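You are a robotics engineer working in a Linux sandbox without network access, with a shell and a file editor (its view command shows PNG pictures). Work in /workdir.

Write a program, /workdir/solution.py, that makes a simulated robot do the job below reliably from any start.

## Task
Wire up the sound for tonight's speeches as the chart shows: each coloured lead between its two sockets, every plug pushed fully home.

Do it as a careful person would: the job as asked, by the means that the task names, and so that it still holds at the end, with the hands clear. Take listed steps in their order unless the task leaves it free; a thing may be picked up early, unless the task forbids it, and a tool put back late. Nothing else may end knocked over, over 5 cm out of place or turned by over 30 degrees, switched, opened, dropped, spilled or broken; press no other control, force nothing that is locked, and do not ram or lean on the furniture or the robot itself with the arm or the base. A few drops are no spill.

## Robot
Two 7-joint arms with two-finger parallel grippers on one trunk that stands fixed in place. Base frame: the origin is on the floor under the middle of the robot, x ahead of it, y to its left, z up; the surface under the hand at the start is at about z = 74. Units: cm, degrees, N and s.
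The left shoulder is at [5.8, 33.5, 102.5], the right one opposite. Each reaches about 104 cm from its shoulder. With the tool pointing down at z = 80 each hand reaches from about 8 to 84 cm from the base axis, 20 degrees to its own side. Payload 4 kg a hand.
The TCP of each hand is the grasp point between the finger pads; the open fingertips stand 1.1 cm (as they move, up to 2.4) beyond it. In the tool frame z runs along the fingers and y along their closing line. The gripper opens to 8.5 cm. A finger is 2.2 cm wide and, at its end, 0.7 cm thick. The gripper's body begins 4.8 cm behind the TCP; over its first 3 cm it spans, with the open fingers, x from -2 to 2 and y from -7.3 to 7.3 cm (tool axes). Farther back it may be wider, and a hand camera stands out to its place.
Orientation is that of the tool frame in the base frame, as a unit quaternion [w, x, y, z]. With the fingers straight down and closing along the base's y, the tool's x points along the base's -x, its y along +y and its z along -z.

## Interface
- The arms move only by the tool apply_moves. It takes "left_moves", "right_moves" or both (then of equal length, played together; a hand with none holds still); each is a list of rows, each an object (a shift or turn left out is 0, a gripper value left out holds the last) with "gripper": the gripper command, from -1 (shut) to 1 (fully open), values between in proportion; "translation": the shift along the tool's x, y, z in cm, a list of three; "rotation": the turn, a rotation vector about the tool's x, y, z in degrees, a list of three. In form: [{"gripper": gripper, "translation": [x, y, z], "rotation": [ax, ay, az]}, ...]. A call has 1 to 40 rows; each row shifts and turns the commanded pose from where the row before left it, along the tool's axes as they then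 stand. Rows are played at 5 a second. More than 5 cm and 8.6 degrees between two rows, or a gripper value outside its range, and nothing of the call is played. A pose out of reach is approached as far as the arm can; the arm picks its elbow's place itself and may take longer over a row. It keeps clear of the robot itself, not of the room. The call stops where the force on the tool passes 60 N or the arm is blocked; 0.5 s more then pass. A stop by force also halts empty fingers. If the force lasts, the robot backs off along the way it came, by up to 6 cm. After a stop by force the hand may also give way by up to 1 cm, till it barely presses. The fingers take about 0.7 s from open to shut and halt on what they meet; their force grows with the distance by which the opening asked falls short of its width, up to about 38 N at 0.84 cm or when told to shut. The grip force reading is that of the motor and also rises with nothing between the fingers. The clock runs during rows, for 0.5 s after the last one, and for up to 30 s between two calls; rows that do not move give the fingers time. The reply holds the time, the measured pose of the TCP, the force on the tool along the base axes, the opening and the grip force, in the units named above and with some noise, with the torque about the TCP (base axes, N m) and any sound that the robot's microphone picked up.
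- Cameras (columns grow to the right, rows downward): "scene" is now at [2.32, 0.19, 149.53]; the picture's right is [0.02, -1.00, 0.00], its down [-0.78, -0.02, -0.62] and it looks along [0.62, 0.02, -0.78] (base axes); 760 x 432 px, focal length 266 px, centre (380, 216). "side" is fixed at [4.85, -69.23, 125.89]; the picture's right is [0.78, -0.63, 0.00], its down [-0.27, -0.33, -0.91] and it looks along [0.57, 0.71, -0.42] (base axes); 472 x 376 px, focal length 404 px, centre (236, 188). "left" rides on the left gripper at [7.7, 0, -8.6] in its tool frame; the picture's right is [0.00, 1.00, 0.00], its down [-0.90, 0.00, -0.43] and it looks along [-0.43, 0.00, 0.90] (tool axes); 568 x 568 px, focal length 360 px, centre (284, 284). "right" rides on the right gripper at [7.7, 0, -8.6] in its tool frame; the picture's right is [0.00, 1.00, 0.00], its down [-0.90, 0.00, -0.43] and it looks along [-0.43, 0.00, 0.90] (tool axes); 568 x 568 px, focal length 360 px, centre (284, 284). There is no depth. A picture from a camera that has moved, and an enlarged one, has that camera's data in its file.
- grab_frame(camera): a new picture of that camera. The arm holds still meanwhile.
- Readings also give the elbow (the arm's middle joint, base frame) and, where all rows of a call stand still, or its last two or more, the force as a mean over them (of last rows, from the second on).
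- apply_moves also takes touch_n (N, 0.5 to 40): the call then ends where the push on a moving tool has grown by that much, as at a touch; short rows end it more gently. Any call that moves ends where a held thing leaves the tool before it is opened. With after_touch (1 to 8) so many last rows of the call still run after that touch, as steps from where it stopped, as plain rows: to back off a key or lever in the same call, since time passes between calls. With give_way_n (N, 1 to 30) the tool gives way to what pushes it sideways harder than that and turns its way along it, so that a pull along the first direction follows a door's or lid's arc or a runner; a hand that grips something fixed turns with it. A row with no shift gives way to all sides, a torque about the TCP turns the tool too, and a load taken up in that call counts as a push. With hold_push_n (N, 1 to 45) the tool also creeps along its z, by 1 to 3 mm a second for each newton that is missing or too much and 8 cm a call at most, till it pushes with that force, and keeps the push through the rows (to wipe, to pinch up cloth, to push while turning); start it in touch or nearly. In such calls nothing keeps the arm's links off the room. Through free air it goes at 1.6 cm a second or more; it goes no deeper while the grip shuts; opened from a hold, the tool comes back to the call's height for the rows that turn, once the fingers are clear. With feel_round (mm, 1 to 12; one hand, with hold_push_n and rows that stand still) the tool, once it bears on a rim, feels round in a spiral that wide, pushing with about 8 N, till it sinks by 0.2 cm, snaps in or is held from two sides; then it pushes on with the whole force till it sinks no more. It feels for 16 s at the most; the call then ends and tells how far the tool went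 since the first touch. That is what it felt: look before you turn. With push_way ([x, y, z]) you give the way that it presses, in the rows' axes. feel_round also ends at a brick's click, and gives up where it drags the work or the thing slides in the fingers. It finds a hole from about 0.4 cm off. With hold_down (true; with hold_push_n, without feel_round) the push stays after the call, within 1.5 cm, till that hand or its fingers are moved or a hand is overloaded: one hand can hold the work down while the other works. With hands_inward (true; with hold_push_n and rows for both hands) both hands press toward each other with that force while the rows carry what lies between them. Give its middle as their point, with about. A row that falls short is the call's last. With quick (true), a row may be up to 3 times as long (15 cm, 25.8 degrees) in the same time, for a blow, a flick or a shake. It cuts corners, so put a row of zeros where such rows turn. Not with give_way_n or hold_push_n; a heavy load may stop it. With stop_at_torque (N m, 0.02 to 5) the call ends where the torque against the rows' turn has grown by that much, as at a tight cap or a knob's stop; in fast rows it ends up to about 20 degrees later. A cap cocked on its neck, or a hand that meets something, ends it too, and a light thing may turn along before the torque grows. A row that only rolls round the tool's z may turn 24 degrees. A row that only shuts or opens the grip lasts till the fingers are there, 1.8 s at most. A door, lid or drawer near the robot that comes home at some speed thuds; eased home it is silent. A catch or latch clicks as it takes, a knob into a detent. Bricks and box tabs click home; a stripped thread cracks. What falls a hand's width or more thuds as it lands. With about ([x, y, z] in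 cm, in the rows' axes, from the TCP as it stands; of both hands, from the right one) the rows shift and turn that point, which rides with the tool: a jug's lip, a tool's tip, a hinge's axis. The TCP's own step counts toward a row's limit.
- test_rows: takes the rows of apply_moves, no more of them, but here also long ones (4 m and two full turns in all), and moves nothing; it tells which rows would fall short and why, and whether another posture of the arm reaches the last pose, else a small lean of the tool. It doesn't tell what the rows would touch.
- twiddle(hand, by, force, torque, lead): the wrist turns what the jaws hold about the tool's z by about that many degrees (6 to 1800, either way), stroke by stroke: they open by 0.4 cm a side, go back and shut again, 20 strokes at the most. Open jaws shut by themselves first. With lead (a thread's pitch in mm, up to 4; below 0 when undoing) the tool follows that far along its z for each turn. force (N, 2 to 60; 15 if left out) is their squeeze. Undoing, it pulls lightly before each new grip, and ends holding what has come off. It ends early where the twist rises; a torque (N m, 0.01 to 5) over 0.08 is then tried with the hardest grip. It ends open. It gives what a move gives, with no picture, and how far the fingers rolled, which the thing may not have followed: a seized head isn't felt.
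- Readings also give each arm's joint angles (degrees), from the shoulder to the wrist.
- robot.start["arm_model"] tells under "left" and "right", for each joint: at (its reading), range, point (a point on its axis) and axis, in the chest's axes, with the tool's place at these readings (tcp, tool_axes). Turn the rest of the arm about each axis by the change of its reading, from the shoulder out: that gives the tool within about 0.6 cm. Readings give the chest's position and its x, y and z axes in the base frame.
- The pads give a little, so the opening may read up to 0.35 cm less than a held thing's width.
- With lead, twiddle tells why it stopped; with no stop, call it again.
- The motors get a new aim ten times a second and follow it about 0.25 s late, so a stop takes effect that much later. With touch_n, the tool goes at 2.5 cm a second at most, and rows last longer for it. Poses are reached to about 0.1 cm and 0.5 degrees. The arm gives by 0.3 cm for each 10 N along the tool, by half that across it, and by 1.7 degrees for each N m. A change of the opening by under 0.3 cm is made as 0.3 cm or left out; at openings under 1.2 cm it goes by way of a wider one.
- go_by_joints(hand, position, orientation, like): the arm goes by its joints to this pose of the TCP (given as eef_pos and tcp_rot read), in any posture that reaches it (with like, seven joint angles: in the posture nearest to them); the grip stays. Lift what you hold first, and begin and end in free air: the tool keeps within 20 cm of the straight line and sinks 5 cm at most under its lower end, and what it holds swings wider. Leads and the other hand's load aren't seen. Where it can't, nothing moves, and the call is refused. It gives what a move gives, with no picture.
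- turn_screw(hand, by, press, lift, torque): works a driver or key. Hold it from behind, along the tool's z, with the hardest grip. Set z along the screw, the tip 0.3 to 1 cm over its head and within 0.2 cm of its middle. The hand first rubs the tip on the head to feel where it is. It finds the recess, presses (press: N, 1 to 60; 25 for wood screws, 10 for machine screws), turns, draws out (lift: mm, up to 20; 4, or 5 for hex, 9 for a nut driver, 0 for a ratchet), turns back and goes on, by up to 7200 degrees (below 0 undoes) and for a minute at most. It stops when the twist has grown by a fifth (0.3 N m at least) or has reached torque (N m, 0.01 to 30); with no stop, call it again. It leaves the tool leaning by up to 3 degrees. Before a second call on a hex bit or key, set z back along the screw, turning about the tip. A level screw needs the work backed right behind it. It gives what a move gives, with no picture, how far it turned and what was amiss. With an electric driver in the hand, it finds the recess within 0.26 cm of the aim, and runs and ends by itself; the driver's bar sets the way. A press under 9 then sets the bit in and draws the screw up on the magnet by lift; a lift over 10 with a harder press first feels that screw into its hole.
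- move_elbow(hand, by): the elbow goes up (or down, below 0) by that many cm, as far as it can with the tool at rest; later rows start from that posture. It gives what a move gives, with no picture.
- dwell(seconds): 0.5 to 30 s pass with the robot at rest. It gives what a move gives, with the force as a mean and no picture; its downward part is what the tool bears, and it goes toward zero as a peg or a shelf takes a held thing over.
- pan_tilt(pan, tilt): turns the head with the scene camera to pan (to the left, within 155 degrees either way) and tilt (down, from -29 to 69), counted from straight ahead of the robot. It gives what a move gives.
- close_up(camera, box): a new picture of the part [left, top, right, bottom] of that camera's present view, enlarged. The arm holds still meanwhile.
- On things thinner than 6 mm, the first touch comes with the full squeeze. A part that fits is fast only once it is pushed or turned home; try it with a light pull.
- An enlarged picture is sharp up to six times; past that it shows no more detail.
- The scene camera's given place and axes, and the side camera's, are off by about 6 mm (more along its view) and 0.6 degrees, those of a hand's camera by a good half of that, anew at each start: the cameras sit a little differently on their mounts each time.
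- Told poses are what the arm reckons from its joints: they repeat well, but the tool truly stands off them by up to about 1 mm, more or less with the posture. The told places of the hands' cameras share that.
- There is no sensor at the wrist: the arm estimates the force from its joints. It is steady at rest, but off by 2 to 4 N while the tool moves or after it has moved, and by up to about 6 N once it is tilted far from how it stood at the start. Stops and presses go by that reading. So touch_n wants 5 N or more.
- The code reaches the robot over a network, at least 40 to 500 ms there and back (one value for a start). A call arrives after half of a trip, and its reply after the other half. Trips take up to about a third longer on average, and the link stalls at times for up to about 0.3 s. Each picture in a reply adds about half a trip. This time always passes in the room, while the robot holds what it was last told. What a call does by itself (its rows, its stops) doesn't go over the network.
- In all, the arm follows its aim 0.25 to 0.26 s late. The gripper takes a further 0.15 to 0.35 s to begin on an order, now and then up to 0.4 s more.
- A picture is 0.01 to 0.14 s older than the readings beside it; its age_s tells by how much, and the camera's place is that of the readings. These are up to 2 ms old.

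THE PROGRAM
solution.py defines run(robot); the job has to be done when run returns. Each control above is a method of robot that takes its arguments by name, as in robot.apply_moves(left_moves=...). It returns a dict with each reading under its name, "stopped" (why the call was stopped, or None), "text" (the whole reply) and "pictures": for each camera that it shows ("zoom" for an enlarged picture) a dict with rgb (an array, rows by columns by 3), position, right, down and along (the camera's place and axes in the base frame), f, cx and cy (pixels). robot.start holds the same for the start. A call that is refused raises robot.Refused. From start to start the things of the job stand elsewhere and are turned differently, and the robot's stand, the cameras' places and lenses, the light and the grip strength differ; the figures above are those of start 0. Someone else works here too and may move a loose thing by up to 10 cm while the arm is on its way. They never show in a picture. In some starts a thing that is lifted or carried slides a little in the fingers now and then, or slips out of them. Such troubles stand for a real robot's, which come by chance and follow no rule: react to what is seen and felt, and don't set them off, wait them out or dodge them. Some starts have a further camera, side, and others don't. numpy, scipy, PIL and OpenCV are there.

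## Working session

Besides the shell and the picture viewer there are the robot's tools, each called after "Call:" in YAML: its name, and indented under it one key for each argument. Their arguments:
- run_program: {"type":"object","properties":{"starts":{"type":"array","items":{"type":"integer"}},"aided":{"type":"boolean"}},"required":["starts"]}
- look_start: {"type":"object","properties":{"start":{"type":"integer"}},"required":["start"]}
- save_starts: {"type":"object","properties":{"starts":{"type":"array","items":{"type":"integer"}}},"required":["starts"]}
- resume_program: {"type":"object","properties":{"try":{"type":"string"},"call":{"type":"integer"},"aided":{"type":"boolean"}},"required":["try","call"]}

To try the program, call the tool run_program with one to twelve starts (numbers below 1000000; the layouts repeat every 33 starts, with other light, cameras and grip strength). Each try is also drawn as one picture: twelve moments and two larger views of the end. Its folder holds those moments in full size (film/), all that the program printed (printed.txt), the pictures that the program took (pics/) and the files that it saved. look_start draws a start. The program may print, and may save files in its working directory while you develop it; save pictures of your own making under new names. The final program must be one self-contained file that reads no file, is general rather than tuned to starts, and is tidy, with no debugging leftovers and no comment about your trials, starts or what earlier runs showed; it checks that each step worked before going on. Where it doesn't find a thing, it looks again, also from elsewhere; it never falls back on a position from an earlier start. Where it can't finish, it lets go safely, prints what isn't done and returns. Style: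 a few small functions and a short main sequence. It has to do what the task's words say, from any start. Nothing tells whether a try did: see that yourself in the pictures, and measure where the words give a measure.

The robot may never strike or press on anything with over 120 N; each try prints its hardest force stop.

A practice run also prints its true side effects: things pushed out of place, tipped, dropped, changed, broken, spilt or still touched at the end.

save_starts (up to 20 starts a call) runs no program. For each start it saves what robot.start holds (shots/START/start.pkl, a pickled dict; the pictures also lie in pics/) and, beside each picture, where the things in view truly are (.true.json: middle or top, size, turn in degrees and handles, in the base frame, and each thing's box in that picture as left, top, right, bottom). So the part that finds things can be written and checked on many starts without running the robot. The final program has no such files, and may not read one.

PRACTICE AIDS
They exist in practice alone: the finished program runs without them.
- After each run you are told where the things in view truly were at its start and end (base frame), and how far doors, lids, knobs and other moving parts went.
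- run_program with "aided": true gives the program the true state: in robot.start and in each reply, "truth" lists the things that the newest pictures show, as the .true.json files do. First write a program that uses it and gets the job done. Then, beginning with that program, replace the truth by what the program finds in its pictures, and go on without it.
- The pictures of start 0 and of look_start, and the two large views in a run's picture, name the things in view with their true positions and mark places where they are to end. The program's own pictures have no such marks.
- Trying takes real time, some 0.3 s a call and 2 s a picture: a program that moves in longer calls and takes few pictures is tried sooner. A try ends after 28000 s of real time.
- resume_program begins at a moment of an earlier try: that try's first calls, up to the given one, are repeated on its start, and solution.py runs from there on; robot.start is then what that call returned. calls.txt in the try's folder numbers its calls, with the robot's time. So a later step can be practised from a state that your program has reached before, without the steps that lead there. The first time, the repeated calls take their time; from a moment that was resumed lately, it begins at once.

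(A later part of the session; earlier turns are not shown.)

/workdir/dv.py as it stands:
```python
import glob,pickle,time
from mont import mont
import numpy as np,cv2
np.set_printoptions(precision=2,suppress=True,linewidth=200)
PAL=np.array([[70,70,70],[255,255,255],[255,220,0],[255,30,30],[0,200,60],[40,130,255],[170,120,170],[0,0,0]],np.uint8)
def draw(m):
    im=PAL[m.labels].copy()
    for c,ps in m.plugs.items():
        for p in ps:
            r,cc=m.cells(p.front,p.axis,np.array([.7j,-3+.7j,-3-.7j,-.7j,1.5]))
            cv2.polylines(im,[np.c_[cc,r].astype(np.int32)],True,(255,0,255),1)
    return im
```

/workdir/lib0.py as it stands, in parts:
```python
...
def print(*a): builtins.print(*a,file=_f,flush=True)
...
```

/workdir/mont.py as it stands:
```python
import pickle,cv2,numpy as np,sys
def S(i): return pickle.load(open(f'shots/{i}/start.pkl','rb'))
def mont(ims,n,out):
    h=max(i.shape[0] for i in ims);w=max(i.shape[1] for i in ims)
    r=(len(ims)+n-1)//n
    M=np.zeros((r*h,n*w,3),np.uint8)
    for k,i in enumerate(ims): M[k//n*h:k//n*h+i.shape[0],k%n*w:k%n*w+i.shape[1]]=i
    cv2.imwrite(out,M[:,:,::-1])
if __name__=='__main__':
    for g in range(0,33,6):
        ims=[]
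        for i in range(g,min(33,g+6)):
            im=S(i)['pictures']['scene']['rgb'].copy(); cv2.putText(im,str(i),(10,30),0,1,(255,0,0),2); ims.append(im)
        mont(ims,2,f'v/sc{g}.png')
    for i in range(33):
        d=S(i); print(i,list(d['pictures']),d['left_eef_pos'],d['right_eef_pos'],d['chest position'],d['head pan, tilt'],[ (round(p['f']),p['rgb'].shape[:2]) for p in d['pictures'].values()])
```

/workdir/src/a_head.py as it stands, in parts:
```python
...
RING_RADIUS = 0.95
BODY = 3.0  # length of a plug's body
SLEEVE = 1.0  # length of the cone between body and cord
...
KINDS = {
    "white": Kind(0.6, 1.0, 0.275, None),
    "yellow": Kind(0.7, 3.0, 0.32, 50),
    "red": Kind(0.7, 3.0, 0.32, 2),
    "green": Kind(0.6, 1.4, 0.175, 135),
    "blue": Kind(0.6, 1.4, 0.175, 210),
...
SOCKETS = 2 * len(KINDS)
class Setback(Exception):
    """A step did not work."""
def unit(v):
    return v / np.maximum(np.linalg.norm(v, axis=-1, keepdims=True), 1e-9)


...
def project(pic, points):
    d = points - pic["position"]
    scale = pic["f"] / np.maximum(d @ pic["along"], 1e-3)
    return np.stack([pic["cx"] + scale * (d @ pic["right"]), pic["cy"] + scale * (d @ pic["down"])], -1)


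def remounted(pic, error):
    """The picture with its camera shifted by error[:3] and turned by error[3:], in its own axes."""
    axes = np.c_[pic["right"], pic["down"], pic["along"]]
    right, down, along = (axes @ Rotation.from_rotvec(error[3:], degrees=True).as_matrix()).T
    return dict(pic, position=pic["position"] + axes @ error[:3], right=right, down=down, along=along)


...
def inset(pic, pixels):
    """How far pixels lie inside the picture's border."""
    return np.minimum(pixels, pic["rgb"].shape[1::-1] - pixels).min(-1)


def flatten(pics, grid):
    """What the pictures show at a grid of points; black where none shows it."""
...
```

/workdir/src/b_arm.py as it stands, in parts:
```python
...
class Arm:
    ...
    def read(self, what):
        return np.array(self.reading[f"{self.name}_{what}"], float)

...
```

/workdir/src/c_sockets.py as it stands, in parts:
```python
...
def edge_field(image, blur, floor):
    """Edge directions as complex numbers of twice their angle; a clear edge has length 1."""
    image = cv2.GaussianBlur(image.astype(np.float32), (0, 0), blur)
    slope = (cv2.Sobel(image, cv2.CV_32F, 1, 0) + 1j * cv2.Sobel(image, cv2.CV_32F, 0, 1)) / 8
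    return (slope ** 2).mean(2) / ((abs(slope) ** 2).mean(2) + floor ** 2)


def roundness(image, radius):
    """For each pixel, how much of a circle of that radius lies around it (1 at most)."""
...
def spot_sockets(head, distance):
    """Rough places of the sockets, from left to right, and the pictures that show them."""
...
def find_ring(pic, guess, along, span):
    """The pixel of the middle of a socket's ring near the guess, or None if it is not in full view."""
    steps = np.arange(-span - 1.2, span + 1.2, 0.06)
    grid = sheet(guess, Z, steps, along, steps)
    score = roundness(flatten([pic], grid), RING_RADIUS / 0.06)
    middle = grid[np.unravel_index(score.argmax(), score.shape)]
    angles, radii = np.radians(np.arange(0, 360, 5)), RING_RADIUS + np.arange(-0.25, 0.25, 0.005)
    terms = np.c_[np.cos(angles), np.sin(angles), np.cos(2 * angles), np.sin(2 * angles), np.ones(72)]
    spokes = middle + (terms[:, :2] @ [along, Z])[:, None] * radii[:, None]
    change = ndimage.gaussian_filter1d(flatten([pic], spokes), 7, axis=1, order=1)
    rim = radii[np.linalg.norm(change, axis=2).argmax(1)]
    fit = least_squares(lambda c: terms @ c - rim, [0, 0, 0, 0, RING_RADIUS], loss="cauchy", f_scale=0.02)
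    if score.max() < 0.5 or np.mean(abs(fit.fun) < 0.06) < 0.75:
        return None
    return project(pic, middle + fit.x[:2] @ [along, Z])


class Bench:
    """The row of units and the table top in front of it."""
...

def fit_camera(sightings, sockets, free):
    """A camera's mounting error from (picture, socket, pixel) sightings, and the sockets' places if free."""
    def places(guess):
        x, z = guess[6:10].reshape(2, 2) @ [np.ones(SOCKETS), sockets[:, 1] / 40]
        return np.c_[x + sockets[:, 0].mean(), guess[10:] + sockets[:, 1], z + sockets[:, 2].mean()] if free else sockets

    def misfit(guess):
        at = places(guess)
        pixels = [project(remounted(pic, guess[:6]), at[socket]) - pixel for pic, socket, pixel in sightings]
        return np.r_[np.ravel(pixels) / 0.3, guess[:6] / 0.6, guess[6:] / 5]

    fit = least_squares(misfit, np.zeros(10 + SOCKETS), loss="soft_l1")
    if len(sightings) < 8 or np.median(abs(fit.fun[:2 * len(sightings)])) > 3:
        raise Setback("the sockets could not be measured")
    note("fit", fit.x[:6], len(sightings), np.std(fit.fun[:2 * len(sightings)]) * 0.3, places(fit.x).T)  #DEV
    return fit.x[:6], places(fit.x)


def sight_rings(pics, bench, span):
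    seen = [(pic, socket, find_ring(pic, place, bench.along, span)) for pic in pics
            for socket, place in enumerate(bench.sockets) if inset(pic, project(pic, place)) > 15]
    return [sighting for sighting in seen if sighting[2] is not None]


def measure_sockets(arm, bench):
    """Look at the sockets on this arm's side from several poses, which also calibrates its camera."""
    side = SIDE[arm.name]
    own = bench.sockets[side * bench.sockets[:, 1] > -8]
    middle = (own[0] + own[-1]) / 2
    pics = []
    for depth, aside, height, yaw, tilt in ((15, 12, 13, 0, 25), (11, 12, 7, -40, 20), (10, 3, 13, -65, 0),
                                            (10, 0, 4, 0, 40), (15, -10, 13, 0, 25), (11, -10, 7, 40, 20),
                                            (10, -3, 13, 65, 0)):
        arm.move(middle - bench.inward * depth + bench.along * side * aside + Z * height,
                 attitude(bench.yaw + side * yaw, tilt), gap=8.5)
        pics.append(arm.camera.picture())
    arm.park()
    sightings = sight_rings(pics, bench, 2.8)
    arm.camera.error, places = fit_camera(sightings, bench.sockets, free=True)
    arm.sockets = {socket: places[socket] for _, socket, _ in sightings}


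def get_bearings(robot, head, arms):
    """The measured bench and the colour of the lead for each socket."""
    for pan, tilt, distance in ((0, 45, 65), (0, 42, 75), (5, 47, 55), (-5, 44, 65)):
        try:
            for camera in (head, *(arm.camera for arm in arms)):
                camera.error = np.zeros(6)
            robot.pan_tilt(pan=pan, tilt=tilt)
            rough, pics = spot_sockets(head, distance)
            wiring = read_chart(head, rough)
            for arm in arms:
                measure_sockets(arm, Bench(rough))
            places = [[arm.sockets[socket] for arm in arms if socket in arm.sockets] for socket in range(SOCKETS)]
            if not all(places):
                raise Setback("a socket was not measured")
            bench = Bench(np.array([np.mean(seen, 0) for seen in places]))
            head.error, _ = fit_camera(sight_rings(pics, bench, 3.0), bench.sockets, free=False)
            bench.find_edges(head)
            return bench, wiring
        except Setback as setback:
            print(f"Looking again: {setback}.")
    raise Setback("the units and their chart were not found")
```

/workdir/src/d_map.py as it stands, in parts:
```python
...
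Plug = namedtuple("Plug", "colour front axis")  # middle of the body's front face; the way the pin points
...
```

```bash
cd /workdir && nproc && python3 - <<'EOF'
s=open('src/c_sockets.py').read()
a=s.index('def fit_camera'); b=s.index('def measure_sockets')
s=s[:a]+'''def fit_camera(pics, bench, free):
    """A camera's mounting error, and the places of the sockets that it saw well, which it may correct if free."""
    sockets = bench.sockets

    def places(guess):
        x, z = guess[6:10].reshape(2, 2) @ [np.ones(SOCKETS), sockets[:, 1] / 100]
        return np.c_[x + sockets[:, 0].mean(), guess[10:] + sockets[:, 1], z + sockets[:, 2].mean()] if free else sockets

    def sight(guess, span):
        views = [(pic, remounted(pic, guess[:6])) for pic in pics]
        seen = [(pic, socket, find_ring(view, place, bench.along, span)) for pic, view in views
                for socket, place in enumerate(places(guess)) if inset(view, project(view, place)) > 15]
        return [sighting for sighting in seen if sighting[2] is not None]

    def misses(guess):
        at = places(guess)
        return np.array([project(remounted(pic, guess[:6]), at[socket]) - pixel for pic, socket, pixel in sightings])

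    best = np.zeros(10 + SOCKETS)
    for span in (2.8, 1.2, 0.4):
        sightings = sight(best, span)
        if len(sightings) < 7:
            raise Setback("the sockets could not be measured")
        for noise in (4 * span, span, span / 4):
            best = least_squares(lambda guess: np.r_[misses(guess).ravel() / noise, guess[:6] / 0.6, guess[6:] / 3],
                                 best, loss="cauchy").x
    fitting = Counter(socket for (_, socket, _), miss in zip(sightings, misses(best)) if np.linalg.norm(miss) < 1)
    note("fit", best[:6], len(sightings), dict(fitting), np.median(abs(misses(best))), places(best).T)  #DEV
    return best[:6], {socket: places(best)[socket] for socket, count in fitting.items() if count > 1}


'''+s[b:]
s=s.replace('''    sightings = sight_rings(pics, bench, 2.8)
    arm.camera.error, places = fit_camera(sightings, bench.sockets, free=True)
    arm.sockets = {socket: places[socket] for _, socket, _ in sightings}
''','''    arm.camera.error, arm.sockets = fit_camera(pics, bench, free=True)
''').replace("fit_camera(sight_rings(pics, bench, 3.0), bench.sockets, free=False)","fit_camera(pics, bench, free=False)")
s=s.replace('''    score = roundness(flatten([pic], grid), RING_RADIUS / 0.06)
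''','''    score = roundness(flatten([pic], grid), RING_RADIUS / 0.06) * (np.linalg.norm(grid - guess, axis=2) < span)
''')
open('src/c_sockets.py','w').write(s)
EOF
cat runs/008_start8/pics/023_left.json; echo
cat > t5.py <<'EOF'
from dv import *
import json,sys
for f in ('a_head','c_sockets','d_map'): exec(open(f'src/{f}.py').read())
note=print
def load(f):
    j=json.load(open(f[:-4]+'.json')); j={k:(np.array(v) if isinstance(v,list) else v) for k,v in j.items()}; j['rgb']=cv2.imread(f)[:,:,::-1].copy(); return j
if __name__=='__main__':
  for d in sys.argv[1:]:
    fs=sorted(glob.glob(d+'/pics/*.png')); fs=[f for f in fs if '/000_' not in f]
    class H:
        q=[load(f) for f in fs if 'zoom' in f][:2]
        def picture(s): return load([f for f in fs if 'scene' in f][0])
        def close_up(s,v,p): return s.q.pop(0)
    S,hp=spot_sockets(H(),65); print(S.T); P={}
    for side in ('left','right'):
        t=time.time(); e,s=fit_camera([load(f) for f in fs if side in f][:7],Bench(S),True); P.update(s); print(time.time()-t)
    fit_camera(hp,Bench(np.array([P[i] for i in range(10)])),False)
EOF
python3 t5.py runs/008_start8
```

```text
2
{"position": [39.48, 30.56, 94.81], "right": [-0.0175, 0.9998, -0.0074], "down": [0.6396, 0.0169, 0.7686], "along": [0.7685, 0.0087, -0.6398], "f": 360.4, "cx": 284.0, "cy": 284.0, "age_s": 0.029}
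[[ 64.92  65.08  65.26  65.43  65.6   65.69  65.77  66.03  66.3   66.39]
 [ 42.14  31.54  24.6   14.1    8.08   2.02  -4.05 -16.57 -28.48 -34.96]
 [ 77.2   77.2   77.2   77.2   77.2   77.2   77.2   77.2   77.2   77.2 ]]
fit [-0.02  0.07 -0.88 -0.11  0.14 -0.19] 32 {0: 1, 1: 7, 2: 7, 3: 7, 4: 6, 5: 3, 6: 1} 0.043876325732412624 [[ 64.49  64.5   64.5   64.51  64.51  64.51  64.51  64.52  64.53  64.53]
 [ 40.5   30.01  22.99  12.47   6.45   0.43  -5.52 -16.57 -28.48 -34.96]
 [ 77.21  77.2   77.2   77.2   77.19  77.19  77.19  77.19  77.18  77.18]]
2.152332305908203
fit [-0.19  0.23  0.26  0.26  0.03  0.07] 27 {7: 7, 8: 6, 9: 3, 6: 6, 5: 3, 3: 1, 4: 1} 0.0457017045506376 [[ 64.37  64.4   64.41  64.44  64.46  64.47  64.49  64.52  64.55  64.57]
 [ 42.14  31.54  24.6   12.62   6.62   0.61  -5.39 -17.9  -29.71 -36.13]
 [ 77.23  77.23  77.22  77.22  77.22  77.21  77.21  77.21  77.2   77.2 ]]
2.116546154022217Traceback (most recent call last):
  File "/workdir/t5.py", line 17, in <module>
    fit_camera(hp,Bench(np.array([P[i] for i in range(10)])),False)
                                  ~^^^
KeyError: 0
```

```bash
cd /workdir && cat > t6.py <<'EOF'
from dv import *
for f in ('a_head','b_arm','c_sockets','d_map'): exec(open(f'src/{f}.py').read())
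L=[e for e in pickle.load(open('runs/008_start8/log.pkl','rb')) if e['tag']!='look']
from t5 import load
import re
print([l[:150] for l in open('runs/008_start8/out.txt') if ' fit ' in l])
zs=sorted(glob.glob('runs/008_start8/pics/*zoom.png'))
Zs=[load(z) for z in zs]; Zs=[z for z in Zs if z['rgb'].shape==(568,568,3)]
print(len(Zs),len(L))
for e,z in zip(L,Zs):
    at,R=e['pose']; p=e['pic']; print((p['position']-at)@R,p['along']@R,(z['position']-at)@R)
for d in ('005_start0','006_start0'):
    L=pickle.load(open(f'runs/{d}/log.pkl','rb')); print([(e['tag'],e['pic']['f']) for e in L if 'pic' in e], L[-1].keys())
EOF
python3 t6.py
```

```text
['[32] fit [ 0.01  0.03 -0.86 -0.24  0.04 -0.11] 33 11.77 [[ 64.44  64.49  64.52  64.56  64.59  64.62  64.64  64.7   64.75  64.78]\n', '[48] fit [-0.14  0.06  0.34  0.03 -0.02  0.16] 25 9.67 [[ 64.26  64.31  64.35  64.4   64.43  64.46  64.49  64.55  64.61  64.64]\n', '[48] fit [ 1.13  0.23 -0.   -0.42  0.26  0.88] 10 0.21 [[ 64.44  64.49  64.52  64.48  64.51  64.54  64.56  64.55  64.61  64.64]\n']
10 10
[ 7.58 -0.19 -8.28] [-0.43  0.    0.9 ] [ 7.78 -0.05 -8.57]
[ 7.56 -0.19 -8.33] [-0.43 -0.    0.9 ] [ 7.76 -0.06 -8.61]
[ 7.52 -0.17 -8.34] [-0.43  0.    0.9 ] [ 7.72 -0.03 -8.62]
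[ 7.57 -0.15 -8.3 ] [-0.43 -0.    0.9 ] [ 7.77 -0.01 -8.58]
[ 7.55 -0.17 -8.3 ] [-0.43  0.    0.9 ] [ 7.75 -0.03 -8.59]
[ 7.57 -0.15 -8.29] [-0.43  0.    0.9 ] [ 7.76 -0.02 -8.58]
[ 7.54 -0.14 -8.29] [-0.43 -0.    0.9 ] [ 7.73  0.   -8.57]
[ 7.56 -0.18 -8.31] [-0.43  0.    0.9 ] [ 7.76 -0.04 -8.6 ]
[ 7.52 -0.17 -8.32] [-0.43  0.    0.9 ] [ 7.72 -0.03 -8.6 ]
[ 7.54 -0.19 -8.32] [-0.43  0.    0.9 ] [ 7.74 -0.06 -8.6 ]
[('cal', 360.4), ('cal', 360.4), ('cal', 360.4), ('cal', 360.4), ('cal', 360.4), ('cal', 360.4), ('', 265.8), ('pre', 360.4), ('pre', 360.4), ('at', 360.4), ('shut', 360.4), ('lift', 1023.5), ('front', 360.4), ('front', 1023.5), ('', 561.0), ('side', 360.4), ('side', 1023.5)] dict_keys(['tag', 'cam', 'pic', 'r', 'truth'])
[('front', 1023.5), ('in', 1023.5), ('front', 1023.5), ('front', 1023.5), ('in', 1023.5)] dict_keys(['tag', 'cam', 'pic', 'r', 'truth'])
```

```bash
cd /workdir && cat > src/e_hand.py <<'EOF'
# ---------------------------------------------------------------- the plug in the fingers

def plug_rims(colour):
    """Points on the rims that the hand camera sees, and their directions, as (ahead, aside, up) from the front."""
    kind = KINDS[colour]
    rims = [(-BODY - SLEEVE, 0.28, 0, 80, 4), (-BODY, 0.37, 0, 70, 3), (0.05 - BODY, kind.radius - 0.01, 80, 135, 10),
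            (-0.05, kind.radius - 0.01, 0, 65, 10), (kind.pin - 0.05, kind.pin_radius, 0, 70, 5)]
    ahead, radius, angle = np.array([(ahead, radius, side * angle) for ahead, radius, first, last, count in rims
                                     for angle in np.radians(np.linspace(first, last, count)) for side in (-1, 1)]).T
    return np.c_[ahead, radius * np.sin(angle), radius * np.cos(angle)], np.c_[0 * ahead, np.cos(angle), -np.sin(angle)]


def fit_held_plug(pic, plug):
    """Shift and tip a plug between the fingers till its rims lie on the edges in a picture (all in the tool's frame)."""
    rims, tangents = plug_rims(plug.colour)
    middle = plug.front - plug.axis * BODY / 2
    ray = unit((middle - pic["position"]) * [1, 0, 1])
    best = np.zeros(4)
    for blur, steps, counts in ((3.5, (0.04, 0.2, 0.05, 1.5), (30, 4, 2, 14)), (1.5, (0.01, 0.05, 0.015, 0.3), (5, 6, 4, 7))):
        edges = edge_field(np.sqrt(pic["rgb"] + 4.0), blur, 0.06 / blur ** 0.5)
        tries = best + (np.indices(2 * np.array(counts) + 1).reshape(4, -1).T - counts) * steps
        axes = Rotation.from_rotvec(np.outer(tries[:, 3], Y), degrees=True).as_matrix() @ np.c_[plug.axis, Y, np.cross(plug.axis, Y)]
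        fronts = middle + tries[:, :3] @ [np.cross(ray, Y), ray, Y] + axes[..., 0] * BODY / 2
        pixels, onward = (project(pic, fronts[:, None] + points @ axes.swapaxes(1, 2)) for points in (rims, rims + 0.01 * tangents))
        column, row = np.clip(pixels.astype(int), 0, np.array(edges.shape[::-1]) - 1).T
        match = -(edges[row, column].T * np.exp(-2j * np.angle((onward - pixels) @ [1, 1j]))).real.mean(1)
        choice = (match - 0.02 * np.linalg.norm(tries / [0.3, 0.15, 0.3, 2.5], axis=1)).argmax()
        best = tries[choice]
    note("held", best, match[choice])  #DEV
    _state["px"] = pixels[choice]  #DEV
    return Plug(plug.colour, fronts[choice], axes[choice, :, 0]), match[choice]


def in_frame(pic, position, rotation):
    """The picture with its camera given in another frame."""
    return dict(pic, position=(pic["position"] - position) @ rotation,
                **{axis: pic[axis] @ rotation for axis in ("right", "down", "along")})


EOF
cat > t6.py <<'EOF'
from dv import *
for f in ('a_head','b_arm','c_sockets','d_map','e_hand'): exec(open(f'src/{f}.py').read())
note=print; _state={}
L=[e for e in pickle.load(open('runs/008_start8/log.pkl','rb')) if e['tag']!='look']
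from t5 import load
zs=sorted(glob.glob('runs/008_start8/pics/*zoom.png'))
Zs=[load(z) for z in zs]; Zs=[z for z in Zs if z['rgb'].shape==(568,568,3)]
ims=[]
for e,z in zip(L,Zs):
    at,R=e['pose']; p=in_frame(remounted(z,np.array([-0.19,0.23,0.26,0.26,0.03,0.07])),at,R); c=e['colour']; t=time.time()
    P,q=fit_held_plug(p,Plug(c,e['front'],unit(e['axis'])))
    T=[t for t in e['truth'] if t['name']==c+' plug'][-1]
    print('     ',at+R@(P.front+P.axis*(KINDS[c].pin-4)/2)-T['centre'],np.degrees((R@P.axis)[2]).round(1),T['tilt'],round(time.time()-t,2))
    im=(np.sqrt(z['rgb']/255.)*255).astype(np.uint8)
    for u in _state['px']: cv2.circle(im,tuple(u.astype(int).tolist()),2,(0,255,0),-1)
    ims.append(im[:,160:400])
mont(ims,5,'v/a.png')
EOF
python3 t6.py
```

```text
held [-0.13 -0.3  -0.01  1.2 ] 0.7607964482290996
      [0.04 0.23 0.09] -1.3 90 1.54
held [-0.11 -0.3  -0.09  0.6 ] 0.6909524371305892
      [-0.12  0.09  0.08] -0.5 90 1.02
held [-0.07 -0.45 -0.01  1.5 ] 0.7897558940704263
      [-0.22  0.08  0.19] -1.8 90 1.21
held [-0.15 -0.45  0.    1.5 ] 0.776205360828621
      [-0.22  0.04  0.25] -1.6 90 0.97
held [-0.49 -0.75 -0.01 -5.7 ] 0.6265396737275011
      [-0.08  0.05  0.18] -2.2 89 1.14
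held [-0.11 -0.3   0.    0.3 ] 0.8072707056052809
      [-0.01  0.2   0.05] -0.3 90 1.06
held [-0.13 -0.2   0.   -0.6 ] 0.7962622331261795
      [-0.04  0.06  0.1 ] 0.7 90 1.04
held [-0.15 -0.45 -0.03  1.2 ] 0.8124180035239037
      [-0.26  0.07  0.2 ] -1.1 90 0.98
held [-0.16 -0.45 -0.01 -0.6 ] 0.840094265228986
      [-0.31  0.06  0.17] 0.8 92 1.12
held [-0.52 -0.8  -0.04 -2.7 ] 0.6470438978069569
      [-0.    0.08  0.1 ] 1.5 92 1.19
```

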